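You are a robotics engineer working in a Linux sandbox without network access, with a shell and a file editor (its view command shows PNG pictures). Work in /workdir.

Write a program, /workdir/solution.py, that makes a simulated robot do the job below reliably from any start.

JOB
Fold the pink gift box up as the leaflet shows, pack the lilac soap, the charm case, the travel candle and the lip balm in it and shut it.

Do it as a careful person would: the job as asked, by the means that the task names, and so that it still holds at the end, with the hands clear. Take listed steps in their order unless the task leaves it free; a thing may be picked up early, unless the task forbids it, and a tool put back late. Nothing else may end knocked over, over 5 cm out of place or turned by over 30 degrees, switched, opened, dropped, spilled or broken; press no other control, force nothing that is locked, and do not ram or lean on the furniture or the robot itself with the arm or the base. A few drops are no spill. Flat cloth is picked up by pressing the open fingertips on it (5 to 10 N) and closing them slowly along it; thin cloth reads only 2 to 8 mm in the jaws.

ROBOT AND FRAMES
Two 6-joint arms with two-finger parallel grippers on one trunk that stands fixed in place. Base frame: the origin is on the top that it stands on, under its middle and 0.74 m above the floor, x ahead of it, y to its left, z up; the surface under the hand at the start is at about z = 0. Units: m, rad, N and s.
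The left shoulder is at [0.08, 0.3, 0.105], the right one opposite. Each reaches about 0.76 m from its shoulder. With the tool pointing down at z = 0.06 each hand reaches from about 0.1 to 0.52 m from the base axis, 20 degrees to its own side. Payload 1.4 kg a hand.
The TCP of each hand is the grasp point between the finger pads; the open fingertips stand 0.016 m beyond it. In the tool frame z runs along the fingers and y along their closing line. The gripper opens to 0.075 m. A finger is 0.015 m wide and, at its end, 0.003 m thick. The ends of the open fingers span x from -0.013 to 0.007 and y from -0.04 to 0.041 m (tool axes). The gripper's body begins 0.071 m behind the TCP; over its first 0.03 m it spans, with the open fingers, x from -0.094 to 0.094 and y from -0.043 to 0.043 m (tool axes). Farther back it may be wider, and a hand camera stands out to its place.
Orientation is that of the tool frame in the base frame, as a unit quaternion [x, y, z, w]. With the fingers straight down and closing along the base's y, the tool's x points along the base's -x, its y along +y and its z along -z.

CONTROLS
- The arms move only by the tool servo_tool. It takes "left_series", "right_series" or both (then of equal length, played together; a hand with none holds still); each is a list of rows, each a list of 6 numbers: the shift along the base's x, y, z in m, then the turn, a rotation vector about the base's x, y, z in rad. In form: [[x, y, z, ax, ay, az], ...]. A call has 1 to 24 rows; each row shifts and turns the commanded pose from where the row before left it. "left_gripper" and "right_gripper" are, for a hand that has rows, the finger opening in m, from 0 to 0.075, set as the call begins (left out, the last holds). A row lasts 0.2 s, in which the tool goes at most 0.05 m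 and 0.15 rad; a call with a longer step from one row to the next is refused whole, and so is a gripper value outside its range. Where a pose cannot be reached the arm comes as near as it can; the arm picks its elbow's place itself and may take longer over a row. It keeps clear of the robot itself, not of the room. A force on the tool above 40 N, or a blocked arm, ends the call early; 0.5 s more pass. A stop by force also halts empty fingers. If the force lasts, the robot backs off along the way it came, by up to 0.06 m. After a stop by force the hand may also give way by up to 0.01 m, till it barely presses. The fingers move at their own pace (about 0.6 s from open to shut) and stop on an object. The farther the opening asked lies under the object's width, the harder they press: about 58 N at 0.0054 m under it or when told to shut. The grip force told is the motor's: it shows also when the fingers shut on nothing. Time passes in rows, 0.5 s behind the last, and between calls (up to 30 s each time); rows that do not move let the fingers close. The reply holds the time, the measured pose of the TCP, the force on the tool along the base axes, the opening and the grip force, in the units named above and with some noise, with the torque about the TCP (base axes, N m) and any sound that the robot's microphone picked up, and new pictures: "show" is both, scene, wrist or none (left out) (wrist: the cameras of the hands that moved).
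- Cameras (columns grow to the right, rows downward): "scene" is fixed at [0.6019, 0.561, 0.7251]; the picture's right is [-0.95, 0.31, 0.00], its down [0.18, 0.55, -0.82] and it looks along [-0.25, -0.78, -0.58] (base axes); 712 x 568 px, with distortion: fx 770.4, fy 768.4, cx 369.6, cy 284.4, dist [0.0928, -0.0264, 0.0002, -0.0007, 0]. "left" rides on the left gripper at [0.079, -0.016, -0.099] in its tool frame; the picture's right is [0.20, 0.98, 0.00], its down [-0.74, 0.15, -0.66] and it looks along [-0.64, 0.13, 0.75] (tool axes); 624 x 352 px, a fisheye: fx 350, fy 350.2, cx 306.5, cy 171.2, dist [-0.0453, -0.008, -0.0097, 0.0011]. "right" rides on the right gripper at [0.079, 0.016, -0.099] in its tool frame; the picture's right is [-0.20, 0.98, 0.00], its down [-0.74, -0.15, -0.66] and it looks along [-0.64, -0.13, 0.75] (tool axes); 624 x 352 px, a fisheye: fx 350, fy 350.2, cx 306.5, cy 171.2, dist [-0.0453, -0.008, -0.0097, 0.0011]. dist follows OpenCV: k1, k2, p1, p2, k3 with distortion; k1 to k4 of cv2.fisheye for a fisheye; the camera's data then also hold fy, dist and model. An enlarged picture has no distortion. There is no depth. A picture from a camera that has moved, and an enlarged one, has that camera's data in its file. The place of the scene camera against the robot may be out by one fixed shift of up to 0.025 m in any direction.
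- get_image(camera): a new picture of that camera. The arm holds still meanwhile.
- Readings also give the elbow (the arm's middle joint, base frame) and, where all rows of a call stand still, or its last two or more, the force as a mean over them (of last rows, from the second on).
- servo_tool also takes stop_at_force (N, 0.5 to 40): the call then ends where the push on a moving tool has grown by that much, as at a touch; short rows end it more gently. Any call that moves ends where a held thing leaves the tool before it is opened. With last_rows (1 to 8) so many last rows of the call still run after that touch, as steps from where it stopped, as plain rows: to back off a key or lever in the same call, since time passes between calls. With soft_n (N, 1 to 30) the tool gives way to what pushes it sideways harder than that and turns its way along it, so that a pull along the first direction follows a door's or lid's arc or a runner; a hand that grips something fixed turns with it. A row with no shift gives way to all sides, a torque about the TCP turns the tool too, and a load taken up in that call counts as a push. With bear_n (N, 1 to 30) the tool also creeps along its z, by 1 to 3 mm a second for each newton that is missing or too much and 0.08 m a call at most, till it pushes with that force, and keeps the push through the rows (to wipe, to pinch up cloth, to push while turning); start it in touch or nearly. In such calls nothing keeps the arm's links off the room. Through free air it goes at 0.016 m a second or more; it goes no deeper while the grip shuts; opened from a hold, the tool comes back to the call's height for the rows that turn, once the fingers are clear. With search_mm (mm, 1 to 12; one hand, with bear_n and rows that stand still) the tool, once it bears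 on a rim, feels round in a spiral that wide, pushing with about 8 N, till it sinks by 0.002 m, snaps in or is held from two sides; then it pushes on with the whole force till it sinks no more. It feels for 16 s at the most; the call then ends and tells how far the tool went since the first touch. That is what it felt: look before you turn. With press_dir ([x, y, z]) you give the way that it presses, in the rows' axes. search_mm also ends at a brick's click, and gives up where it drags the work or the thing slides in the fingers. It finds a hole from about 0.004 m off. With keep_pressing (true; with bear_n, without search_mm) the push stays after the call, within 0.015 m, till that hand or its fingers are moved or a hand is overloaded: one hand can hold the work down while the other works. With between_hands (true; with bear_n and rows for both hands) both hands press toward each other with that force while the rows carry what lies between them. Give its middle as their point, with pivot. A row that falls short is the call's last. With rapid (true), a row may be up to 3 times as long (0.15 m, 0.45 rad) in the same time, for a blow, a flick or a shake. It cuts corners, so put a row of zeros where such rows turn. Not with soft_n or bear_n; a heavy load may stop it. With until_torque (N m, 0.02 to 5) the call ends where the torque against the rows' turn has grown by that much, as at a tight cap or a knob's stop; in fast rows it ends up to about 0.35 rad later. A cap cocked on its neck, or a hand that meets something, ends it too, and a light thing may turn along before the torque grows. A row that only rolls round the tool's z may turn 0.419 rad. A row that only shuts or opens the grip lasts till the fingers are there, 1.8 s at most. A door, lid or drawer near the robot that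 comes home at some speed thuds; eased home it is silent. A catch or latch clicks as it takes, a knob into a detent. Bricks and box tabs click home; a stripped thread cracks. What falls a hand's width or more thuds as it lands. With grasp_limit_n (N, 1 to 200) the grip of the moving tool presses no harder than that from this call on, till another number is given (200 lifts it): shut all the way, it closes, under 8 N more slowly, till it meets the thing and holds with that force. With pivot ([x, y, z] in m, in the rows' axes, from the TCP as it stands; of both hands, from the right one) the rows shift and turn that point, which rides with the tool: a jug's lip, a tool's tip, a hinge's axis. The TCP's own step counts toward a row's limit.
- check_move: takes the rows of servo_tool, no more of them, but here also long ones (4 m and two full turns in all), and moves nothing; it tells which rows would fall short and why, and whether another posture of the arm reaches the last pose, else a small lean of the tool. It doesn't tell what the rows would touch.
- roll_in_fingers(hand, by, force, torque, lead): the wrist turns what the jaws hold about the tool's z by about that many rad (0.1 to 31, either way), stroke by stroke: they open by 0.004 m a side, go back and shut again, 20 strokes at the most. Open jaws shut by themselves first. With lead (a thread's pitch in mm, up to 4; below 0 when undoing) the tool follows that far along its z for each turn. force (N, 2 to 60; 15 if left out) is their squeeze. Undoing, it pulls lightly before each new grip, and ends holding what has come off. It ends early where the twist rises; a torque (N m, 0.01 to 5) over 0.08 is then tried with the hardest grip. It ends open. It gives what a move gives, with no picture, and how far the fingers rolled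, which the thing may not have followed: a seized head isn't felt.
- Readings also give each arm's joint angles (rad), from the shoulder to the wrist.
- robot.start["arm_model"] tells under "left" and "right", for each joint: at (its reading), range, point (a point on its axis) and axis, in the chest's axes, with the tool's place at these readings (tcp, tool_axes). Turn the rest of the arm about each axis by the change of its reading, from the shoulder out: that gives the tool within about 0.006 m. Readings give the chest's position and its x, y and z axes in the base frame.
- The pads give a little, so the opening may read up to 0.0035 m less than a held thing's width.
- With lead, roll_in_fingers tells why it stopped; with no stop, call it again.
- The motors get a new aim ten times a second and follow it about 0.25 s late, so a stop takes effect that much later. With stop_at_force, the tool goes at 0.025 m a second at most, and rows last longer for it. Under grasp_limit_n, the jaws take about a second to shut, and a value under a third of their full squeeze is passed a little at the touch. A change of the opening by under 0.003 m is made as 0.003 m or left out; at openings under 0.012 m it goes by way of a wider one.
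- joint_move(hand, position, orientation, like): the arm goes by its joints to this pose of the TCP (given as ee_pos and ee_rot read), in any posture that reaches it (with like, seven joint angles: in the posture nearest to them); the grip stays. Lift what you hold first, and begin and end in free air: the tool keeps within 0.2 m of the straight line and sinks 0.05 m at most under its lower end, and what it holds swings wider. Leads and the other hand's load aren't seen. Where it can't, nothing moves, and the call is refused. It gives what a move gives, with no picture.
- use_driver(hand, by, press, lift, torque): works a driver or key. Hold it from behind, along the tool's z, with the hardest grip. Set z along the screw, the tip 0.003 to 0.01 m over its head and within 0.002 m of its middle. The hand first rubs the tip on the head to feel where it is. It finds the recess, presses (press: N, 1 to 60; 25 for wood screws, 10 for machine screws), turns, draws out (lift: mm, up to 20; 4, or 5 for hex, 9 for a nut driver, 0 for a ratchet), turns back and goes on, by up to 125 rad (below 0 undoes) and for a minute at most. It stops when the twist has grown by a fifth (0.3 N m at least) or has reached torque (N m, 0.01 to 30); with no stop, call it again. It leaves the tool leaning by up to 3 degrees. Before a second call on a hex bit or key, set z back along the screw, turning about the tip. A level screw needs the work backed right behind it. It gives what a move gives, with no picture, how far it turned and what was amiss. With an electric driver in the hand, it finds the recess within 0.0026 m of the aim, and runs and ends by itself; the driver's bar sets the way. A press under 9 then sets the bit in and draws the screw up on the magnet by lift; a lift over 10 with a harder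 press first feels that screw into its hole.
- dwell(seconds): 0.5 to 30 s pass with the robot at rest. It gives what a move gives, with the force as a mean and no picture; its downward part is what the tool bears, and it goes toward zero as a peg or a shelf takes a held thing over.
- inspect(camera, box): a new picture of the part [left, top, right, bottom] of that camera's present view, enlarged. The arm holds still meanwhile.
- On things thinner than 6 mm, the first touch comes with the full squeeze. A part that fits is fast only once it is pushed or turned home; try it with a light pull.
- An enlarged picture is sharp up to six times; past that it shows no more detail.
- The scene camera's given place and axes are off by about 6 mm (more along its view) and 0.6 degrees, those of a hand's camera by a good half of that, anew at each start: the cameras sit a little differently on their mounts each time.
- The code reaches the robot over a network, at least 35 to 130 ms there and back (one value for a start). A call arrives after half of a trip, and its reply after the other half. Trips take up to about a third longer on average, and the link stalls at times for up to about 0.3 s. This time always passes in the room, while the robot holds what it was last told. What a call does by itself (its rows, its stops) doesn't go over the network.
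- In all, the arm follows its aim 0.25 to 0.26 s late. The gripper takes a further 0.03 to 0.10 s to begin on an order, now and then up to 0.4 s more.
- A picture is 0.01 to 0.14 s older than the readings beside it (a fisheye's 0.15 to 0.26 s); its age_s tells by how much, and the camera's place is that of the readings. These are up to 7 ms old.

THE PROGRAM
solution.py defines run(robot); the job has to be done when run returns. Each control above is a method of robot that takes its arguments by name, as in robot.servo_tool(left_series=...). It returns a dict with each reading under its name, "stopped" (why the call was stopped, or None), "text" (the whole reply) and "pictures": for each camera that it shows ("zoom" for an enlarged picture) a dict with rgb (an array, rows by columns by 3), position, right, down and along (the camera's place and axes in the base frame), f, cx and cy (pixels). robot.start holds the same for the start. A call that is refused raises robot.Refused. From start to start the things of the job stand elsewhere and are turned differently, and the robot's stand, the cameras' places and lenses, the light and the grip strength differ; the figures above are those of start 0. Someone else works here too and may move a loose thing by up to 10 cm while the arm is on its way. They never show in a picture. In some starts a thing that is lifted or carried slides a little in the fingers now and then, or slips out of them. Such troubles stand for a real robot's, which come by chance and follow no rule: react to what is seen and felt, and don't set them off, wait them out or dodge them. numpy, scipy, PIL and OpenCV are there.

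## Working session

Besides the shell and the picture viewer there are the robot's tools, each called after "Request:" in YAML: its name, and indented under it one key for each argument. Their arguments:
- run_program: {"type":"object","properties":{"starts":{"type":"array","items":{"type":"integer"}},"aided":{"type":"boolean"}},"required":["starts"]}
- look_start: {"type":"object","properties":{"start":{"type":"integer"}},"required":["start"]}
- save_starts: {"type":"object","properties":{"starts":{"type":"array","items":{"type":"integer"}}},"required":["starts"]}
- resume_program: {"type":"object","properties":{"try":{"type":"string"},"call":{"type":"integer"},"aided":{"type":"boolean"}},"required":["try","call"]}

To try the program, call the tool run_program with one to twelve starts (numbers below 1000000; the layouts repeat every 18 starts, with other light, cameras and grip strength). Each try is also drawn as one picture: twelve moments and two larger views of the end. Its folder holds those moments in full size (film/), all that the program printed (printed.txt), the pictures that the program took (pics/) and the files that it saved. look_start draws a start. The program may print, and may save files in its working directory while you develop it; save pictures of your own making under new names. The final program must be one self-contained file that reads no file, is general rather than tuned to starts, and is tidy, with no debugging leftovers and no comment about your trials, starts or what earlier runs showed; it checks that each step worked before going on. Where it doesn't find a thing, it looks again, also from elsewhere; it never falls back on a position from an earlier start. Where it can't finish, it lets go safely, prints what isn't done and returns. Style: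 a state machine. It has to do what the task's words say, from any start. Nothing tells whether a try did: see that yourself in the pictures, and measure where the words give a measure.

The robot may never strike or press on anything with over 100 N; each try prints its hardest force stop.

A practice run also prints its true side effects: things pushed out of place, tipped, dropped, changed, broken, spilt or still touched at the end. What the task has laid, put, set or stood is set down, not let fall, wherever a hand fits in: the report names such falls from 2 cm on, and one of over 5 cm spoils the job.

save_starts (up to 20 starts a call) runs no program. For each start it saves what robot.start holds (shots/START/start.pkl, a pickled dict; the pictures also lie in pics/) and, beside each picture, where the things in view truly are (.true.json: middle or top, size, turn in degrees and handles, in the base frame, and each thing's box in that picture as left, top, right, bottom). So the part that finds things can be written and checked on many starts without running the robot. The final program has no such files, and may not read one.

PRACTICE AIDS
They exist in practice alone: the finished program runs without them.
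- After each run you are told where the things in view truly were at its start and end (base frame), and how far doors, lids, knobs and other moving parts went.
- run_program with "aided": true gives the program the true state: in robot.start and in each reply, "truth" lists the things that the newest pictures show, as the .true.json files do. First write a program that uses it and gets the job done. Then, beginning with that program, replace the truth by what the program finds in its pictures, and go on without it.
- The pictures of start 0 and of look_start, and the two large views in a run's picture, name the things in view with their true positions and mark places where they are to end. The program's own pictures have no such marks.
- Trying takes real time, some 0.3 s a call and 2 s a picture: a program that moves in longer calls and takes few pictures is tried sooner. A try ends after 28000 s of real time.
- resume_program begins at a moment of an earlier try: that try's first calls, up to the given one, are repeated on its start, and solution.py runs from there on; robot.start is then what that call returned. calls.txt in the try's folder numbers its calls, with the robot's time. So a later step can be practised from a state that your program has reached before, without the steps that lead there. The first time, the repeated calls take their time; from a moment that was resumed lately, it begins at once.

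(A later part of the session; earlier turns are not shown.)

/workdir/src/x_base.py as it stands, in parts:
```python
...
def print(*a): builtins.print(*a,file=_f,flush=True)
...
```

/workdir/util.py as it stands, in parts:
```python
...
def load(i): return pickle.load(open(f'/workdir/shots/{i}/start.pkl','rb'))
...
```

```bash
cd /workdir && cat src/f_arms.py src/e_find.py src/z_dev.py
```

```text
# ---------------------------------------------------------------- arm motion

HAND_HULL = np.array([(0, -0.04, TIP), (0, 0.04, TIP), (-0.095, -0.05, -0.055),
                      (-0.095, 0.05, -0.055), (0.01, -0.06, -0.06), (0.01, 0.06, -0.06),
                      (0.1, 0, -0.08)])
FULL_SQUEEZE = 200


class Arms:
    """Moves the arms along paths of joint readings, made from true poses."""

    def __init__(self, robot, tracker):
        self.robot, self.tracker = robot, tracker
        self.reply = robot.dwell(seconds=0.5)
        self.aim = {hand: self.joints(hand) for hand in HANDS}
        self.squeeze = dict.fromkeys(HANDS, FULL_SQUEEZE)
        self.clicks, self.bounds = 0, (-1, 1)

    def joints(self, hand):
        axes = Rotation.from_quat(self.reply[hand + "_ee_rot"]).as_matrix()
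        return inverse(hand, pose(self.reply[hand + "_ee_pos"], axes))

    def tool(self, hand):
        return self.tracker.tool(hand, self.joints(hand))

    def width(self, hand):
        return self.reply[hand + "_grip_width"]

    def ease(self, hand, *tools):
        """How freely the arm takes the worst of these poses; below 0, it cannot."""
        postures = [self.tracker.joints(hand, tool) for tool in tools]
        least = min(slack(q) for q in postures)
        return least if least < 0 else min(least, *(8 * room(hand, q, self.bounds) for q in postures))

    def nearest(self, hand, tool):
        """Joint aims for a pose; where the wrist is at its end, the tool leans to get there."""
        ideal = self.tracker.joints(hand, tool)
        q = np.clip(ideal, JOINT_LOW, JOINT_HIGH)
        for _ in range(2 * np.any(q[3:] != ideal[3:])):
            spins = forward(hand, q)[1][:, :3]
            slope = spins[:3] + np.cross(spins[3:].T, tool[:3, 3]).T
            miss = (tool - self.tracker.tool(hand, q))[:3, 3]
            q[:3] += np.linalg.solve(slope.T @ slope + 0.003 * np.eye(3), slope.T @ miss)
        return np.clip(q, JOINT_LOW, JOINT_HIGH)

    def passing(self, hand, tool):
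        """Joint aims for a pose on the way, moved aside if the mast or the own arm is too near."""
        def spare(tool):
            return room(hand, self.nearest(hand, tool))

        for _ in range(5):
            if spare(tool) < 0.025:
                tool = max((pose(0.012 * way) @ tool for way in (ORIGIN, X, Y, -Y, Z)), key=spare)
        return self.nearest(hand, tool)

    def solve(self, hand, tool, force=ORIGIN, torque=ORIGIN):
        """Joint aims for a pose, set beyond it so that the soft joints push with a force."""
        if slack(self.tracker.joints(hand, tool)) < -0.12:
            raise Trouble(f"the {hand} hand cannot reach its goal")
        q = self.nearest(hand, tool)
        wrench = np.r_[force, np.cross(apply(tool, TIP * Z), force) + torque]
        return np.clip(q + wrench @ forward(hand, q)[1] / JOINT_STIFFNESS, JOINT_LOW, JOINT_HIGH)

    def play(self, paths, grips=None, pace=0.03, rest=0, may_slip=False, squeeze=FULL_SQUEEZE):
        """Runs paths of joint aims, the hands in step, at `pace` metres a row at most.

        With `may_slip`, the move goes on to its end when card leaves the jaws.
        """
        rows = {hand: [] for hand in paths}
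        for i in range(max(len(path) for path in paths.values())):
            legs = {hand: (self.aim[hand], path[min(i, len(path) - 1)])
                    for hand, path in paths.items()}
            amount = max(self.rows_needed(hand, *leg, pace) for hand, leg in legs.items())
            for hand, (start, end) in legs.items():
                rows[hand] += self.steps(hand, start, end, amount).tolist()
                self.aim[hand] = end
        orders = {hand + "_gripper": float(width) for hand, width in (grips or {}).items()}
        if any(self.squeeze[hand] != squeeze for hand in grips or ()):
            orders["grasp_limit_n"] = squeeze
            self.squeeze.update(dict.fromkeys(paths, squeeze))
        rows = {hand + "_series": part + [[0.0] * 6] * rest for hand, part in rows.items()}
        for i in range(0, max(len(part) for part in rows.values()), 24):
            self.reply = self.robot.servo_tool(
                **{key: part[i:i + 24] for key, part in rows.items()}, **orders)
            self.clicks += (self.reply.get("heard") or "").count("click")
            orders = {}
            if self.reply["stopped"] or "out of reach" in self.reply["text"]:
                ends = {hand: [q] for hand, q in self.aim.items()}
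                self.aim = {hand: self.joints(hand) for hand in HANDS}
                reason = self.reply["stopped"] or "an arm fell short of its path"
                if may_slip and "left the tool" in reason:
                    return self.play(ends, grips, pace, rest, may_slip, squeeze)
                raise Trouble(reason)

    @staticmethod
    def steps(hand, start, end, amount):
        tools = [forward(hand, start + share * (end - start))[0] for share in (0, *shares(amount))]
        return np.array([difference(a, b) for a, b in zip(tools, tools[1:])])

    def rows_needed(self, hand, start, end, pace):
        steps = self.steps(hand, start, end, np.abs(end - start).sum() / 0.15)
        return len(steps) * max(norm(steps[:, :3], axis=1).max() / pace,
                                norm(steps[:, 3:], axis=1).max() / 0.147)

    def line(self, hand, tool):
        """Joint aims along the straight way from where the tool is to a pose."""
        start = self.tool(hand)
        step = difference(start, tool)
        return [self.solve(hand, blend(start, tool, share))
                for share in shares(max(norm(step[:3]) / 0.055, norm(step[3:]) / 0.28))]

    def move(self, hand, tool, grip=None, pace=0.02, rest=0):
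        self.play({hand: self.line(hand, tool)}, None if grip is None else {hand: grip}, pace, rest)

    def grip(self, grips):
        self.play({hand: [self.aim[hand]] for hand in grips}, grips)

    def settle(self, goals):
        """Makes up for the joints' friction, so that the tools come to rest at their goals."""
        for _ in range(2):
            if all(norm(difference(self.tool(hand), tool)[:3]) < 0.002
                   for hand, tool in goals.items()):
                return
            aims = {hand: self.aim[hand] + np.clip(self.solve(hand, tool) - self.joints(hand),
                                                   -0.03, 0.03) for hand, tool in goals.items()}
            self.play({hand: [np.clip(q, JOINT_LOW, JOINT_HIGH)] for hand, q in aims.items()})

    def route(self, hand, end, height):
        """Joint aims up, across and down to a posture, the hand keeping above a height."""
        start, path = self.joints(hand), []
        for share in (0, *shares(np.abs(end - start).max() / 0.42)):
            tool = self.tracker.tool(hand, start + share * (end - start))
            lack = max(0.0, height - apply(tool, HAND_HULL)[:, 2].min())
            if 0 < share < 1:
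                path.append(self.passing(hand, pose(lack * Z) @ tool))
            elif lack:
                path.append(self.nearest(hand, pose(lack * Z) @ tool))
        return path + [end]

    def travel(self, goals, grips=None, height=0.08, rest=0):
        self.play({hand: self.route(hand, self.solve(hand, tool), height)
                   for hand, tool in goals.items()}, grips, 0.048, rest)


# ---------------------------------------------------------------- gifts and table

COMPASS = np.array([about(Z, 15 * k)[:2, 0] for k in range(24)])
CELL = 0.005
CELLS = np.moveaxis(np.mgrid[-0.1:0.7:CELL, -0.85:0.85:CELL, 0:1][..., 0], 0, -1)


def lilac(view):
    return (view.blue > 0.13) & (view.red > 0.05) & (view.pink < 0.14) & (view.light > 30)


def teal(view):
    return (view.red < -0.33) & (view.light > 20)


def gold(view):
    return (view.red > 0.02) & (view.blue < -0.2 - view.red) & (view.light > 25)


def tin(view):
    return gold(view) | ((view.red > -0.025) & (view.red < 0.16) & (view.blue < 0.1)
                         & (view.light > 0.9 * view.table_light))


class Gift:
    """A gift's shape and colour. Its frame lies on its underside, y across the gripped width.

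    Its outline repeats every `period` degrees, and `gilt` tells whether it shows any gold.
    """

    def __init__(self, size, corner, period, colour, gilt=False):
        self.length, self.width, self.height = size
        self.period, self.colour, self.gilt = period, colour, gilt
        ring = COMPASS * corner + np.sign(COMPASS + 1e-6) * (vec(*size[:2]) / 2 - corner)
        self.rings = np.array([[(x, y, z) for x, y in ring] for z in (self.height - 0.001, 0.002)])

    def fit(self, view, blob, level):
        """The misfit and the place at which the gift matches a blob best; its sides may be dark."""
        extent = (blob @ COMPASS.T).max(0)
        spot = view.ground(extent @ COMPASS / 12, level + self.height)

        def trial(heading):
            place = pose((*spot[:2], level), about(Z, heading))
            top, foot = (view.project(apply(place, self.rings)) @ COMPASS.T).max(1)
            shift = np.zeros(2)
            for _ in range(8):
                rest = extent - COMPASS @ shift
                rest = rest - np.clip(rest, top, np.maximum(top, foot))
                shift += rest @ COMPASS / 12
            return (rest.std() + 0.5 * abs(rest.mean())) / top.mean(), place, shift

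        misfit, place, shift = min(map(trial, range(0, self.period, 3)), key=lambda t: t[0])
        return misfit, pose(view.ground(view.project(spot) + shift, spot[2]) - spot) @ place

    def sightings(self, view, level=0.0, crowded=False):
        """Misfit and place for each blob in a picture with the gift's colour, size and shape.

        Unless the place is `crowded`, much of what surrounds a blob has to be table or card.
        """
        mask = cv2.morphologyEx(cv2.medianBlur(self.colour(view).astype(np.uint8), 3),
                                cv2.MORPH_CLOSE, np.ones((5, 5)))
        if self.colour is tin:
            mask[lilac(view)] = 0
        found, golden, ground = [], gold(view), view.table | (view.pink > 0.17)
        for blob in cv2.findContours(mask, cv2.RETR_EXTERNAL, cv2.CHAIN_APPROX_SIMPLE)[0]:
            hull = cv2.convexHull(blob)
            if cv2.contourArea(hull) < 100 or not view.inside(hull).all():
                continue
            area = cv2.fillConvexPoly(np.zeros_like(mask), hull, 1) > 0
            fringe = (cv2.polylines(np.zeros_like(mask), [hull], True, 1, 13) > 0) & ~area
            if ((golden[area].mean() > 0.04) == self.gilt and mask[area].mean() > 0.4
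                    and ground[fringe].mean() > (0.1 if crowded else 0.45)):
                misfit, place = self.fit(view, hull[:, 0], level)
                if misfit < 0.13 and norm(place[:2, 3] - (0.25, 0)) < 0.85:
                    found.append((misfit, place))
        return found


GIFTS = {
    "lilac soap": Gift((0.072, 0.048, 0.026), 0.005, 180, lilac),
    "charm case": Gift((0.042, 0.042, 0.030), 0.003, 90, teal),
    "travel candle": Gift((0.044, 0.044, 0.028), 0.022, 1, tin, gilt=True),
    "lip balm": Gift((0.036, 0.036, 0.024), 0.018, 1, tin),
}


def bare_table(views):
    """Which of the cells a hand's camera has seen as bare table top."""
    bare = np.zeros(CELLS.shape[:2], bool)
    for view in views:
        bare |= ((view.read(view.table.astype(np.float32), view.project(CELLS)) > 0.5)
                 & (norm(CELLS - view.eye, axis=2) < 1.6 * view.eye[2]))
    return cv2.medianBlur(bare.astype(np.uint8), 5)


def front_edge(views):
    """The x at which the table ends between the arms."""
    ends = (bare_table(views) * CELLS[..., 0]).max(0)
    return np.percentile(ends[np.abs(CELLS[0, :, 1]) < 0.2], 60)


def free_spots(views):
    """Points with bare table all round them."""
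    width = cv2.distanceTransform(np.pad(bare_table(views), 1), cv2.DIST_L2, 5)[1:-1, 1:-1] * CELL
    return CELLS[::5, ::5][width[::5, ::5] > 0.06]


import zlib,builtins,pickle,base64,traceback,time
_f=open('out.txt','w')
def say(*a): builtins.print(*a,file=_f,flush=True)
class Spy:
    def __init__(s,r): s.r=r; s.start=r.start; s.Refused=r.Refused; s.n=0; s.log=[]; s.true=None; s.T={}; s.clock=0; s.see(r.start); s.npic=0
    def see(s,r):
        if r.get('truth'):
            s.true=truebox(r['truth'],s.true); s.T.update({t['name']:t for t in r['truth']})
        s.clock=r.get('clock',s.clock)
    def __getattr__(s,name):
        def call(**k):
            r=getattr(s.r,name)(**k); s.n+=1; s.see(r); s.npic+=name in('get_image','inspect')
            s.log.append((s.n,name,k,{'where':[(f.name,f.lineno) for f in traceback.extract_stack() if f.filename==run.__code__.co_filename][:-1],**{a:b for a,b in r.items() if a!='pictures'}}))
            if name in('servo_tool','dwell'):
                for l in r['text'].split('\n'):
                    if not any(w in l[:22] for w in ('clock','ee_pos','ee_rot','wrist_force','moment','grip_width','grasp_force','joint angles','elbow:','chest','joints allow','mean force','stops so far','stopped in')): say('  >>',s.n,l[-120:])
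            return r
        return call
def plain(b): return b and (b.place,b.angles)
def gap(b,t):
    d=difference(t.place,b.place); return '%+.0f %+.0f %+.1f'%(d[0]*1e3,d[1]*1e3,deg(d[5]))+''.join(' %s %.0f/%.0f'%(SHORT[n],b.angles[n],t.angles[n]) for n in CREASES if abs(b.angles[n]-t.angles[n])>9)
class Dev(Job):
    def __init__(s,robot):
        super().__init__(robot); s.looks=[]; s.snaps=[]; s.scene=None; s.pics={}; t=s.tracker; observe=t.observe
        def watched(views,span,swing):
            s.looks.append(dict(n=s.robot.n,pics=[v.number for v in views],span=span,swing=swing,loose=set(t.loose),guess=plain(t.box),true=plain(s.robot.true),errors=t.errors.copy(),spread=t.spread.copy(),state=s.state))
            q=observe(views,span,swing); s.looks[-1].update(q=q,found=plain(t.box))
            if s.robot.true: say('  . look',s.robot.n,''.join(v.name[0] for v in views),'q%.2f'%q,gap(t.box,s.robot.true))
            return q
        t.observe=watched
    def picture(s,c):
        v=super().picture(c); v.number=s.robot.npic-1; s.pics[v.number]=dict(n=s.robot.n,cam=c,joints=v.joints,balance=v.balance,camera=v.camera,T={n:t for n,t in s.robot.T.items() if n in GIFTS}); return v
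    def note(s,tag=''):
        r=s.arms.reply
        say('  ',s.robot.n,tag,boxstr(s.robot.true),'| w %.1f %.1f'%(r['left_grip_width']*1e3,r['right_grip_width']*1e3),'F',*[np.round(r[h+'_wrist_force']).astype(int).tolist() for h in HANDS])
    def zoom(s,half=0.16,P=(0,0,0.02)):
        s.scene=s.scene or s.picture('scene'); P=apply((s.robot.true or s.box).place,vec(*P)); c=s.scene.project(P); w=half*s.scene.lens['f']/norm(P-s.scene.eye)
        b=[int(x) for x in (max(0,c[0]-w),max(0,c[1]-w*.8),min(712,c[0]+w),min(568,c[1]+w*.8))]
        if b[2]-b[0]>30 and b[3]-b[1]>30: s.robot.inspect(camera='scene',box=b)
    def gifterr(s,n):
        t=s.robot.T.get(n); return n[:5]+(' none' if n not in s.gifts else ' ?' if not t else ' %s'%np.round((s.gifts[n][:2,3]-t['centre'][:2])*1e3).astype(int).tolist())
    def note_gifts(s,views,names,in_box=False):
        super().note_gifts(views,names,in_box); say('  . gifts',*map(s.gifterr,names))
    def carry(s,name,*a):
        super().carry(name,*a); say('  . put',s.gifterr(name),s.gifts[name][:2,3].round(2),s.robot.true and name in s.robot.T and ((apply(invert(s.robot.true.place),vec(*s.robot.T[name]['centre']))[:2]-SLOTS[name][:2])*1e3).round())
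    def snap(s):
        t=s.tracker
        s.snaps.append((s.robot.n,pickle.dumps({**{k:v for k,v in s.__dict__.items() if k not in('robot','tracker','arms','looks','snaps','scene','pics','trouble','views')},'aim':dict(s.arms.aim),'clicks':s.arms.clicks,'locked':t.locked,'squeeze':dict(s.arms.squeeze),'bounds':s.arms.bounds,'errors':t.errors,'spread':t.spread,'box':plain(s.box),'true':plain(s.robot.true),'T':s.robot.T})))
    def step(s):
        s.snap()
        if s.state==LAST or s.robot.clock>float(OPT.get('until',1e9)): raise KeyboardInterrupt
        say('==',s.state,s.robot.n,'t%.0f'%s.robot.clock,boxstr(s.robot.true)); return super().step()
    def recover(s):
        say('!! TROUBLE',s.trouble,[f.name for f in traceback.extract_tb(s.trouble.__traceback__)][1:]); s.note(); s.zoom()
        s.troubles=getattr(s,'troubles',0)+1
        if s.troubles>int(OPT.get('troubles',4)): raise KeyboardInterrupt
        return super().recover()
def run(robot):
    spy=Spy(robot); j=Dev(spy)
    if SNAP:
        _,n,b=min(SNAP,key=lambda x:abs(x[0]+0.6-spy.clock)); spy.n+=n; spy.log=[(spy.n,*spy.log[0][1:])]; say('resumed',n,spy.clock)
        d=pickle.loads(zlib.decompress(base64.b64decode(b))); j.arms.bounds=d.pop('bounds',(-1,1)); j.arms.aim=d.pop('aim'); j.arms.clicks=d.pop('clicks'); j.tracker.locked=d.pop('locked',{**LOCKED,'front':89.3} if j.arms.clicks else {}); j.arms.squeeze=d.pop('squeeze',dict.fromkeys(HANDS,0)); j.tracker.errors=d.pop('errors'); j.tracker.spread=d.pop('spread'); j.tracker.box=Box(*d.pop('box')); t=d.pop('true'); spy.true=t and Box(*t); spy.T=d.pop('T'); j.__dict__.update(d)
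        j.state=FIRST or j.state; j.troubles=0
    try: j.work()
    except KeyboardInterrupt: pass
    except Exception: say('!! CRASH',traceback.format_exc(-4)[-900:])
    j.snap(); say('== END',j.state,spy.n,'t%.0f'%spy.clock,boxstr(spy.true))
    try: j.zoom()
    finally: pickle.dump(dict(log=spy.log,looks=j.looks,snaps=j.snaps,pics=j.pics),open('log.pkl','wb'))
```

```bash
cd /workdir && ./out 068 14 | head -40; ls runs/068_start14; sed -n 45,60p runs/068_start14/calls.txt | cut -c1-220
```

```text
#### 068_start14
== survey 1 t1 (262,-300,2) h15 
  . look 4 s q0.79 +5 -17 -0.0
  . look 5 l q0.00 +5 -17 -0.0
  . look 7 l q0.00 +5 -17 -0.0
  . look 9 r q0.65 +7 -12 +0.1
  . look 11 r q0.71 +16 -1 -0.0
  . look 13 r q0.62 +18 +1 -0.2
  . look 15 r q0.56 +18 +1 -0.2
  . gifts lilac [15, 4] charm [19, 0] trave [3, 2] lip b [18, 1]
== clear_table 16 t24 (262,-300,2) h15 
  . put trave [18, -4] [ 0.22 -0.54] [ -79. -198.]
== clear_table 36 t57 (262,-300,2) h15 
== recover 52 t78 (262,-300,2) h15 
!! TROUBLE stopped in row 1 (right hand): the force on the tool passed its limit at 40 N (the readings are from after the stop); the commanded pose is now the measured on
   52  (262,-300,2) h15  | w 75.0 43.0 F [0, 0, 0] [0, 1, 2]
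  >> 55 heard: thud
  . look 66 lr q0.84 +16 +2 +0.5
== survey 66 t97 (246,-252,2) h30 
  . look 69 s q0.80 +16 +2 +0.0
  . look 70 l q0.00 +16 +2 +0.0
  . look 72 l q0.00 +16 +2 +0.0
  . look 74 r q0.74 +17 +2 +0.0
  . look 76 r q0.64 +17 +2 +0.0
  . look 78 r q0.57 +16 +3 -0.1
  . look 80 r q0.59 +17 +2 -0.1
  . gifts lilac [17, 5] charm [18, 1] trave [19, 3] lip b none
== clear_table 81 t123 (246,-252,2) h30 
  . look 82 l q0.00 +16 +2 +0.1
  . look 84 l q0.00 +16 +2 +0.1
  . look 86 r q0.73 +16 +2 +0.1
  . look 88 r q0.65 +16 +2 +0.1
  . look 90 r q0.57 +16 +2 +0.0
  . look 92 r q0.58 +17 +2 -0.0
  . gifts lip b none
  . look 96 l q0.00 +16 +2 +0.2
  . look 98 l q0.61 +15 +4 +0.4
  . look 101 r q0.31 +15 +4 +0.4
  . look 103 r q0.69 +15 +4 +0.4
  . look 105 r q0.75 +16 +4 +0.3
calls.txt
film
film.png
log.pkl
out.txt
pics
printed.txt
solution.py
45 72.7 s servo_tool
46 73.5 s servo_tool
47 73.7 s get_image
48 74.8 s servo_tool
49 75.6 s servo_tool
50 76.5 s servo_tool
51 77.5 s servo_tool
52 78.5 s servo_tool
53 78.6 s get_image
54 78.8 s inspect
55 83.5 s servo_tool
56 84.3 s servo_tool
57 85.2 s servo_tool
58 86.2 s servo_tool
59 87.0 s servo_tool
60 88.1 s servo_tool
```

View /workdir/runs/068_start14/film.png

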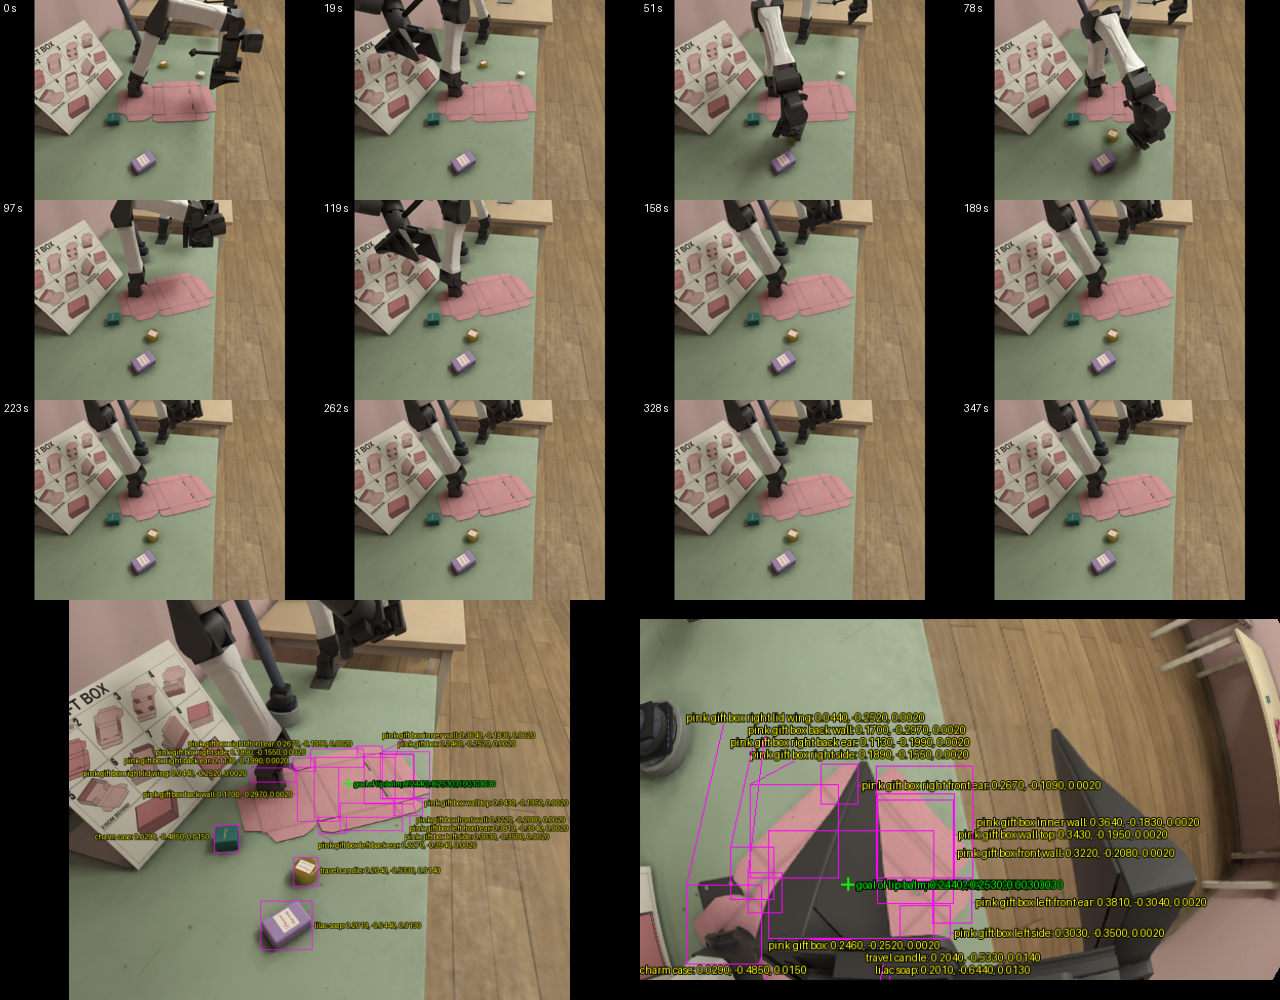

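```bash
cd /workdir && cat lg.py; cat > tmp/cl.py <<'E'
import sys,pickle,glob,numpy as np
r=sys.argv[1]; a,b=int(sys.argv[2]),int(sys.argv[3])
L=pickle.load(open(f'runs/{r}/log.pkl','rb'))['log']
for n,name,k,x in L:
    if a<=n<=b:
        w='/'.join(f for f,_ in x['where'][-4:] if f not in('play','step','work','run'))
        if name!='servo_tool': print(n,name,w); continue
        hs=[h for h in('left','right') if h+'_series' in k]
        s=''
        for h in hs: s+=' %s rows%d g=%s p%s w%.1f gf%.0f F%s'%(h[0],len(k[h+'_series']),k.get(h+'_gripper') and round(k[h+'_gripper'],3),np.round(np.array(x[h+'_ee_pos'])*1e3).astype(int).tolist(),x[h+'_grip_width']*1e3,x[h+'_grasp_force'],np.round(x[h+'_wrist_force']).astype(int).tolist())
        g=''
        if len(sys.argv)>4:
            for t in x.get('truth',[]):
                if any(q in t['name'] for q in sys.argv[4:]) and 'box' not in t['name']: g+=' | %s %s y%s'%(t['name'][-5:],np.round(np.array(t['centre'])*1e3).astype(int).tolist(),t.get('yaw_deg',t.get('turn')))
        print(n,'%.1f'%x['clock'],w,s,g,(x['stopped'] or '')[:70])
E
python3 tmp/cl.py 068_start14 37 60 balm
```

```text
# lg.py RUN a b [hand]: print log lines
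exec(open('/workdir/dev.py').read())
d=sorted(glob.glob('/workdir/runs/'+sys.argv[1].strip('.')+'*'))[-1]; L=pickle.load(open(d+'/log.pkl','rb')); b=None
for n,name,k,r in L['log']:
    if r.get('truth'): b=truebox(r['truth'],b)
    if int(sys.argv[2])<=n<=int(sys.argv[3]) and name=='servo_tool':
        for h in HANDS:
            if h+'_series' in k: print(n,h[0],len(k[h+'_series']),(np.array(r[h+'_ee_pos'])*1e3).round().astype(int),'F',np.round(r[h+'_wrist_force']).astype(int),'w%.1f'%(r[h+'_grip_width']*1e3),end=' ')
        print(boxstr(b) if len(sys.argv)>4 else '')
37 61.3 carry/hover/travel  r rows17 g=0.075 p[326, -132, 72] w75.0 gf0 F[-1, -1, -1]  |  balm [350, -102, 12] yNone 
38 get_image hover/sight/picture/picture
39 62.5 carry/carry/move  r rows2 g=0.06 p[354, -115, 63] w60.1 gf0 F[-3, -2, -1]  |  balm [350, -102, 12] yNone 
40 63.7 carry/carry/move  r rows3 g=None p[360, -110, 24] w60.1 gf0 F[0, 1, 0]  |  balm [350, -102, 12] yNone 
41 64.8 carry/carry/settle  r rows1 g=None p[357, -112, 15] w60.1 gf0 F[-2, -1, 0]  |  balm [350, -102, 12] yNone 
42 65.6 carry/carry/settle  r rows1 g=None p[356, -111, 16] w60.1 gf0 F[-2, 0, 1]  |  balm [350, -102, 12] yNone 
43 67.2 carry/carry/grip  r rows1 g=0.0 p[356, -111, 16] w34.4 gf50 F[-1, -1, 0]  |  balm [350, -102, 12] yNone 
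44 71.9 carry/carry/ferry  r rows20 g=None p[307, -534, 32] w34.2 gf48 F[1, 0, -2]  |  balm [304, -544, 13] yNone 
45 72.7 carry/ferry/settle  r rows1 g=None p[307, -534, 33] w34.2 gf48 F[1, -1, -2]  |  balm [303, -544, 13] yNone 
46 73.5 carry/ferry/settle  r rows1 g=None p[309, -538, 34] w34.2 gf48 F[1, -1, -1]  |  balm [305, -547, 15] yNone 
47 get_image carry/sight/picture/picture
48 74.8 carry/carry/set_down  r rows2 g=None p[309, -536, 31] w34.2 gf48 F[1, -2, 5]  |  balm [305, -547, 12] yNone 
49 75.6 carry/set_down/settle  r rows1 g=None p[309, -537, 31] w34.2 gf48 F[2, -1, 8]  |  balm [305, -547, 12] yNone 
50 76.5 carry/set_down/settle  r rows1 g=None p[309, -536, 31] w34.2 gf48 F[1, 0, 12]  |  balm [305, -547, 12] yNone 
51 77.5 carry/carry/set_down  r rows2 g=None p[309, -536, 30] w34.2 gf48 F[0, -1, 18]  |  balm [305, -547, 12] yNone 
52 78.5 carry/set_down/grip  r rows1 g=0.043 p[307, -535, 16] w43.0 gf0 F[0, 1, 2]  |  balm [306, -547, 12] yNone stopped in row 1 (right hand): the force on the tool passed its limit 
53 get_image recover/zoom/picture/picture
54 inspect recover/zoom
55 83.5 recover/let_go/ferry  r rows20 g=None p[355, -112, 35] w43.1 gf0 F[1, 0, 0]  |  balm [167, -289, -728] yNone 
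56 84.3 let_go/ferry/settle  r rows1 g=None p[355, -111, 35] w43.1 gf0 F[-2, -2, 0]  |  balm [167, -289, -728] yNone 
57 85.2 let_go/ferry/settle  r rows1 g=None p[360, -109, 35] w43.1 gf0 F[-3, -1, -1]  |  balm [167, -289, -728] yNone 
58 86.2 recover/let_go/set_down  r rows2 g=None p[359, -109, 30] w43.1 gf0 F[0, 0, 2]  |  balm [167, -289, -728] yNone 
59 87.0 let_go/set_down/settle  r rows1 g=None p[357, -111, 25] w43.1 gf0 F[0, 0, 0]  |  balm [167, -289, -728] yNone 
60 88.1 recover/let_go/set_down  r rows2 g=None p[355, -113, 16] w43.1 gf0 F[2, 1, 7]  |  balm [167, -289, -728] yNone 
```

```bash
cd /workdir && for s in 5 8 9; do ./out 068 $s | awk '/== pack/{f=1} f' | grep -v "look" | cut -c1-170; done
```

```text
== pack 372 t659 (170,-2,2) h178 ba=18 tu=43 be+86 w+90 be-86 w-90
== pack 387 t687 (283,82,2) h94 ba=18 tu=43 be+86 w+90 be-86 w-90
  . gifts lilac [-20, -12] charm [-17, -6] trave [-16, -4] lip b [-14, -3]
  . put lilac [-15, 3] [0.21 0.08] [117. -62.]
== pack 411 t725 (255,-31,2) h109 ba=18 tu=43 be+86 w+90 be-86 w-90
== pack 427 t753 (283,82,2) h94 ba=18 tu=43 be+86 w+90 be-86 w-90
  . gifts lilac [-27, -102] charm [-17, -6] trave [-16, -4] lip b [-23, -4]
  . put charm [-13, -2] [0.32 0.1 ] [3. 3.]
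== pack 449 t790 (285,80,2) h94 ba=18 tu=43 be+86 w+90 be-86 w-90
  . gifts lilac [-27, -102] charm [-13, -1] trave [-31, -3] lip b [-23, -4]
  . put trave [-13, -3] [0.28 0.05] [12.  6.]
== pack 472 t827 (286,81,2) h94 ba=18 tu=43 be+86 w+90 be-86 w-90
  . gifts lilac [-27, -102] charm [-14, -1] trave [-13, -1] lip b [-23, -4]
  . put trave [-13, -3] [0.29 0.04] [4. 3.]
== pack 497 t866 (288,80,2) h95 ba=18 tu=43 be+86 w+90 be-85 w-90
  . gifts lilac [-27, -102] charm [-14, 0] trave [-13, -1] lip b [-23, -4]
  . put lip b [-11, -2] [0.27 0.09] [1. 9.]
== pack 518 t899 (288,80,2) h95 ba=18 tu=43 be+86 w+90 be-85 w-90
  . gifts lilac [-27, -102] charm [-14, -1] trave [-14, -1] lip b [-14, -2]
== raise_lid 518 t899 (288,80,2) h95 ba=18 tu=43 be+86 w+90 be-85 w-90
== tuck_in 537 t936 (294,82,2) h92 ba=91 li=57 tu=43 be+90 w+90 be-90 w-90
== check_lid 552 t958 (294,80,2) h92 ba=88 li=95 tu=84 be+90 w+90 be-90 w-89
== END done 552 t958 (294,80,2) h92 ba=88 li=95 tu=84 be+90 w+90 be-90 w-89
== pack 332 t581 (156,-2,2) h-175 ba=17 tu=44 be+85 w+90 be-86 w-89
== pack 347 t607 (271,86,2) h95 ba=17 tu=44 be+85 w+90 be-86 w-89
  . gifts lilac [3, 2] charm [1, 3] trave [3, -11] lip b [-3, -10]
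  . put lilac [-1, -1] [0.22 0.07] [-8.  1.]
== pack 372 t649 (269,86,2) h94 ba=16 tu=44 be+85 w+90 be-86 w-89
  . gifts lilac [1, -2] charm [1, 3] trave [3, -11] lip b [-3, -10]
  . put charm [4, 1] [0.31 0.1 ] [-8. 13.]
== pack 396 t689 (269,86,2) h94 ba=16 tu=44 be+85 w+90 be-86 w-89
  . gifts lilac [1, -3] charm [-2, -1] trave [3, -11] lip b [-3, -10]
  . put charm [-3, -1] [0.32 0.1 ] [1. 1.]
== pack 416 t715 (269,86,2) h94 ba=17 tu=44 be+85 w+90 be-86 w-89
  . gifts lilac [-1, -2] charm [0, 0] trave [3, -11] lip b [-3, -10]
  . put trave [0, 5] [0.28 0.04] [-13.   3.]
== pack 439 t754 (269,86,2) h94 ba=15 tu=44 be+85 w+90 be-86 w-89
  . gifts lilac [1, -3] charm [-2, -1] trave [-2, -1] lip b [-3, -10]
  . put trave [-1, -1] [0.28 0.05] [1. 2.]
== pack 462 t790 (269,86,2) h94 ba=15 tu=44 be+85 w+90 be-85 w-89
  . gifts lilac [-1, -2] charm [-1, 0] trave [0, 0] lip b [-3, -10]
  . put lip b [7, 0] [0.27 0.1 ] [-5. 11.]
== pack 486 t831 (269,86,2) h94 ba=15 tu=44 be+85 w+90 be-85 w-89
  . gifts lilac [1, -3] charm [-3, -1] trave [-3, 0] lip b [-3, -1]
== recover 495 t848 (269,86,2) h94 ba=15 tu=44 be+85 w+90 be-85 w-89
!! TROUBLE stopped in row 1 (right hand): the force on the tool passed its limit at 40 N (the readings are from after the stop); the commanded pose is now the measured on
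   495  (269,86,2) h94 ba=15 tu=44 be+85 w+90 be-85 w-89 | w 74.9 0.0 F [0, 0, 0] [0, 1, 4]
== pack 503 t861 (269,86,2) h94 ba=15 tu=44 be+85 w+90 be-85 w-89
  . gifts lilac [-17, -8] charm [-1, -1] trave [-2, -2] lip b [-2, -1]
== recover 512 t878 (290,91,2) h89 ba=15 tu=44 be+85 w+90 be-85 w-89
!! TROUBLE stopped in row 1 (left hand): the force on the tool passed its limit at 40 N (the readings are from after the stop); the commanded pose is now the measured one
   512  (290,91,2) h89 ba=15 tu=44 be+85 w+90 be-85 w-89 | w 0.0 74.9 F [0, 0, 1] [-1, 1, 0]
== pack 518 t886 (290,91,2) h89 ba=15 tu=44 be+85 w+90 be-85 w-89
  . gifts lilac [-24, -13] charm [-1, -1] trave [-1, 0] lip b [-1, -1]
== recover 525 t904 (290,91,2) h89 ba=15 tu=44 be+85 w+90 be-85 w-89
!! TROUBLE the lilac soap is not where it was seen ['pack', 'carry', 'carry', 'hover']
   525  (290,91,2) h89 ba=15 tu=44 be+85 w+90 be-85 w-89 | w 74.9 74.9 F [0, 0, 1] [1, 0, 0]
== pack 531 t913 (290,91,2) h89 ba=15 tu=44 be+85 w+90 be-85 w-89
  . gifts lilac [-3, -2] charm [0, 0] trave [0, 0] lip b [-1, 0]
== recover 535 t924 (290,91,2) h89 ba=15 tu=44 be+85 w+90 be-85 w-89
!! TROUBLE the lilac soap is not where it was seen ['pack', 'carry', 'carry', 'hover']
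   535  (290,91,2) h89 ba=15 tu=44 be+85 w+90 be-85 w-89 | w 74.9 74.9 F [-2, -1, 0] [0, 0, 1]
== END recover 536 t924 (290,91,2) h89 ba=15 tu=44 be+85 w+90 be-85 w-89
== pack 337 t608 (148,1,2) h-179 ba=17 tu=44 be+86 w+90 be-87 w-89
== pack 352 t635 (270,80,2) h93 ba=17 tu=44 be+86 w+90 be-87 w-89
  . gifts lilac [14, 7] charm [9, 5] trave [7, 2] lip b [6, -3]
  . put lilac [-2, 3] [0.22 0.08] [ 1. -1.]
== pack 377 t681 (270,80,2) h93 ba=17 tu=44 be+86 w+90 be-87 w-89
  . gifts lilac [-1, 3] charm [-79, -246] trave [7, 2] lip b [6, -3]
== recover 380 t689 (270,80,2) h93 ba=16 tu=44 be+86 w+90 be-87 w-89
!! TROUBLE the charm case is not where it was seen ['pack', 'carry', 'carry', 'hover']
   380  (270,80,2) h93 ba=16 tu=44 be+86 w+90 be-87 w-89 | w 75.1 75.1 F [0, 0, -1] [0, 1, 0]
== pack 386 t695 (270,80,2) h93 ba=16 tu=44 be+86 w+90 be-87 w-89
  . gifts lilac [-3, 4] charm none trave [7, 2] lip b [6, -3]
  . gifts charm [1, 8]
  . put charm [-4, 11] [0.32 0.1 ] [-15.  -8.]
== pack 422 t748 (266,87,2) h94 ba=13 tu=44 be+86 w+90 be-87 w-89
  . gifts lilac [-2, 4] charm [-3, 7] trave [7, 2] lip b [6, -3]
  . put charm [-5, 6] [0.32 0.11] [ 1. -3.]
== pack 445 t779 (269,88,2) h94 ba=14 tu=44 be+86 w+90 be-87 w-89
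  . gifts lilac [-4, 5] charm [-2, 8] trave [7, 2] lip b [6, -3]
  . put trave [-2, 9] [0.28 0.05] [-12.  -1.]
== pack 470 t821 (269,88,2) h94 ba=14 tu=44 be+86 w+90 be-87 w-89
  . gifts lilac [-2, 4] charm [-4, 7] trave [-4, 6] lip b [6, -3]
  . put lip b [0, 8] [0.26 0.1 ] [-11.   7.]
== pack 494 t861 (269,88,2) h94 ba=14 tu=44 be+86 w+90 be-87 w-89
  . gifts lilac [-1, 4] charm [-6, 6] trave [-5, 6] lip b [-6, 4]
== recover 503 t879 (269,88,2) h94 ba=14 tu=44 be+86 w+90 be-87 w-89
!! TROUBLE the lip balm is not held square ['pack', 'carry', 'carry', 'check_load']
   503  (269,88,2) h94 ba=14 tu=44 be+86 w+90 be-87 w-89 | w 75.1 0.0 F [-1, 0, 0] [-1, -1, 12]
== pack 510 t892 (269,88,2) h94 ba=14 tu=44 be+86 w+90 be-87 w-89
  . gifts lilac [-1, 3] charm [-4, 7] trave [-3, 7] lip b [-5, 5]
  . put lilac [-4, 8] [0.21 0.09] [-0.  1.]
== pack 531 t924 (269,88,2) h94 ba=14 tu=44 be+86 w+90 be-87 w-89
  . gifts lilac [-3, 5] charm [-2, 8] trave [-1, 8] lip b [-4, 7]
== recover 540 t941 (270,89,2) h95 ba=14 tu=44 be+86 w+90 be-87 w-89
!! TROUBLE the lip balm is not held square ['pack', 'carry', 'carry', 'check_load']
   540  (270,89,2) h95 ba=14 tu=44 be+86 w+90 be-87 w-89 | w 0.0 75.1 F [-1, -1, 24] [0, 0, -2]
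== pack 546 t950 (270,89,2) h95 ba=14 tu=44 be+86 w+90 be-87 w-89
  . gifts lilac [-4, 5] charm [-3, 8] trave [-1, 8] lip b [-3, 7]
== recover 555 t967 (270,89,2) h95 ba=14 tu=44 be+85 w+90 be-87 w-89
!! TROUBLE the lip balm is not held square ['pack', 'carry', 'carry', 'check_load']
   555  (270,89,2) h95 ba=14 tu=44 be+85 w+90 be-87 w-89 | w 0.0 75.1 F [-3, 2, 26] [0, 0, 0]
== END recover 556 t967 (270,89,2) h95 ba=14 tu=44 be+85 w+90 be-87 w-89
```

```bash
cd /workdir && python3 lg.py 068_start5 387 411 b | cut -c1-110; python3 tmp/cl.py 068_start8 372 396 charm | cut -c1-170
```

```text
388 r 16 [ 356 -283  136] F [-1  1 -1] w75.0 (283,82,2) h94 ba=18 tu=43 be+86 w+90 be-86 w-90
389 l 20 [156 544  88] F [0 0 0] w74.5 (283,82,2) h94 ba=18 tu=43 be+86 w+90 be-86 w-90
391 l 2 [175 568  73] F [-1 -2  0] w71.7 (283,82,2) h94 ba=18 tu=43 be+86 w+90 be-86 w-90
392 l 3 [177 574  32] F [0 0 1] w71.7 (283,82,2) h94 ba=18 tu=43 be+86 w+90 be-86 w-90
393 l 1 [179 572  28] F [-1 -1  2] w71.7 (283,82,2) h94 ba=18 tu=43 be+86 w+90 be-86 w-90
394 l 1 [180 573  28] F [-2  1  2] w47.6 (283,82,2) h94 ba=18 tu=43 be+86 w+90 be-86 w-90
395 l 24 [254  69  79] F [ 1 -2  0] w47.0 (255,-19,3) h109 nose+1 roll+0 ba=18 tu=43 be+86 w+90 be-86 w-90
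396 l 2 [232  53  80] F [ 1 -1  0] w47.0 (254,-29,3) h110 nose+1 roll-0 ba=18 tu=43 be+86 w+90 be-86 w-90
397 l 1 [232  55  82] F [ 0  0 -1] w47.0 (254,-29,2) h110 ba=18 tu=43 be+86 w+90 be-86 w-90
398 l 1 [232  55  83] F [ 1 -2  0] w47.0 (254,-29,2) h110 ba=18 tu=43 be+86 w+90 be-86 w-90
400 l 4 [231  53  46] F [1 1 8] w47.0 (255,-31,2) h109 ba=18 tu=43 be+86 w+90 be-86 w-90
401 l 1 [231  53  46] F [ 0  0 10] w47.0 (255,-31,2) h109 ba=18 tu=43 be+86 w+90 be-86 w-90
402 l 1 [232  54  46] F [ 0 -1 13] w47.0 (255,-31,2) h109 ba=18 tu=43 be+86 w+90 be-86 w-90
403 l 2 [231  54  45] F [ 0  1 20] w47.0 (255,-31,2) h109 ba=18 tu=43 be+86 w+90 be-86 w-90
404 l 1 [228  58  24] F [-3  2  7] w55.7 (255,-31,2) h109 ba=18 tu=43 be+86 w+90 be-86 w-90
405 l 3 [226  60  73] F [ 0  1 -1] w56.0 (255,-31,2) h109 ba=18 tu=43 be+86 w+90 be-86 w-90
406 l 4 [231  77  86] F [ 0 -1  0] w75.0 (255,-31,2) h109 ba=18 tu=43 be+86 w+90 be-86 w-90
408 l 24 [281  66 218] F [-1  0  0] w75.0 408 r 24 [312 -83 241] F [1 0 1] w75.0 (255,-31,2) h109 ba=18 tu=43 
409 l 4 [308  79 242] F [-2 -1 -1] w75.0 409 r 4 [312 -83 241] F [2 0 1] w75.0 (255,-31,2) h109 ba=18 tu=43 be
372 get_image look/glance/picture/picture
373 653.7 hover/make_way/pose_arms  l rows16 g=0.075 p[358, 282, 138] w74.9 gf0 F[-1, 0, 0]  |  case [367, -587, 15] yNone 
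374 658.3 carry/hover/travel  r rows20 g=0.075 p[327, -577, 78] w74.9 gf0 F[0, 0, 0]  |  case [367, -587, 15] yNone 
375 get_image hover/sight/picture/picture
376 659.6 carry/carry/move  r rows3 g=0.066 p[366, -591, 62] w66.0 gf0 F[-2, 2, 0]  |  case [367, -587, 15] yNone 
377 660.8 carry/carry/move  r rows3 g=None p[370, -595, 24] w66.0 gf0 F[0, -1, 2]  |  case [367, -587, 15] yNone 
378 661.6 carry/carry/settle  r rows1 g=None p[370, -593, 18] w65.8 gf0 F[0, -2, 4]  |  case [367, -587, 15] yNone 
379 662.4 carry/carry/settle  r rows1 g=None p[370, -593, 19] w65.8 gf0 F[0, -1, 3]  |  case [367, -587, 15] yNone 
380 663.9 carry/carry/grip  r rows1 g=0.0 p[372, -592, 19] w40.0 gf59 F[0, -1, 3]  |  case [365, -590, 15] yNone 
381 669.4 carry/carry/ferry  r rows24 g=None p[447, -62, 41] w40.0 gf58 F[-1, -1, 0]  |  case [442, -62, 40] yNone 
382 672.0 carry/carry/ferry  r rows10 g=None p[318, 100, 74] w40.0 gf59 F[0, -3, -1]  |  case [313, 100, 72] yNone 
383 672.8 carry/ferry/settle  r rows1 g=None p[319, 100, 74] w40.0 gf59 F[-3, -5, -2]  |  case [315, 100, 71] yNone 
384 get_image carry/sight/picture/picture
385 674.4 carry/carry/set_down  r rows4 g=None p[316, 99, 30] w40.0 gf59 F[1, 2, 0]  |  case [311, 99, 27] yNone 
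386 675.2 carry/set_down/settle  r rows1 g=None p[315, 99, 30] w40.0 gf59 F[0, -2, -1]  |  case [311, 99, 27] yNone 
387 676.0 carry/set_down/settle  r rows1 g=None p[317, 102, 33] w40.0 gf58 F[-1, -2, 0]  |  case [312, 101, 30] yNone 
388 676.9 carry/carry/set_down  r rows2 g=None p[315, 99, 23] w40.0 gf59 F[1, 0, 1]  |  case [311, 98, 20] yNone 
389 678.0 carry/set_down/grip  r rows1 g=0.049 p[314, 98, 21] w49.1 gf0 F[-1, -1, 0]  |  case [310, 98, 18] yNone 
390 679.1 carry/set_down/rise  r rows3 g=None p[313, 94, 64] w49.1 gf0 F[-1, -2, -1]  |  case [310, 95, 18] yNone 
391 680.5 carry/carry/move  r rows4 g=0.075 p[276, 96, 72] w74.9 gf0 F[2, 3, 1]  |  case [310, 95, 18] yNone 
392 get_image carry/sight/picture/picture
393 684.9 pack/look/pose_arms  r rows18 g=0.075 p[313, -81, 244] w74.9 gf0 F[1, 1, 1]  |  case [310, 95, 18] yNone 
394 688.7 pack/look/pose_arms  l rows16 g=0.075 p[314, 83, 244] w74.9 gf0 F[0, 0, 0]  |  case [310, 95, 18] yNone 
395 get_image look/glance/picture/picture
396 get_image look/glance/picture/picture
```

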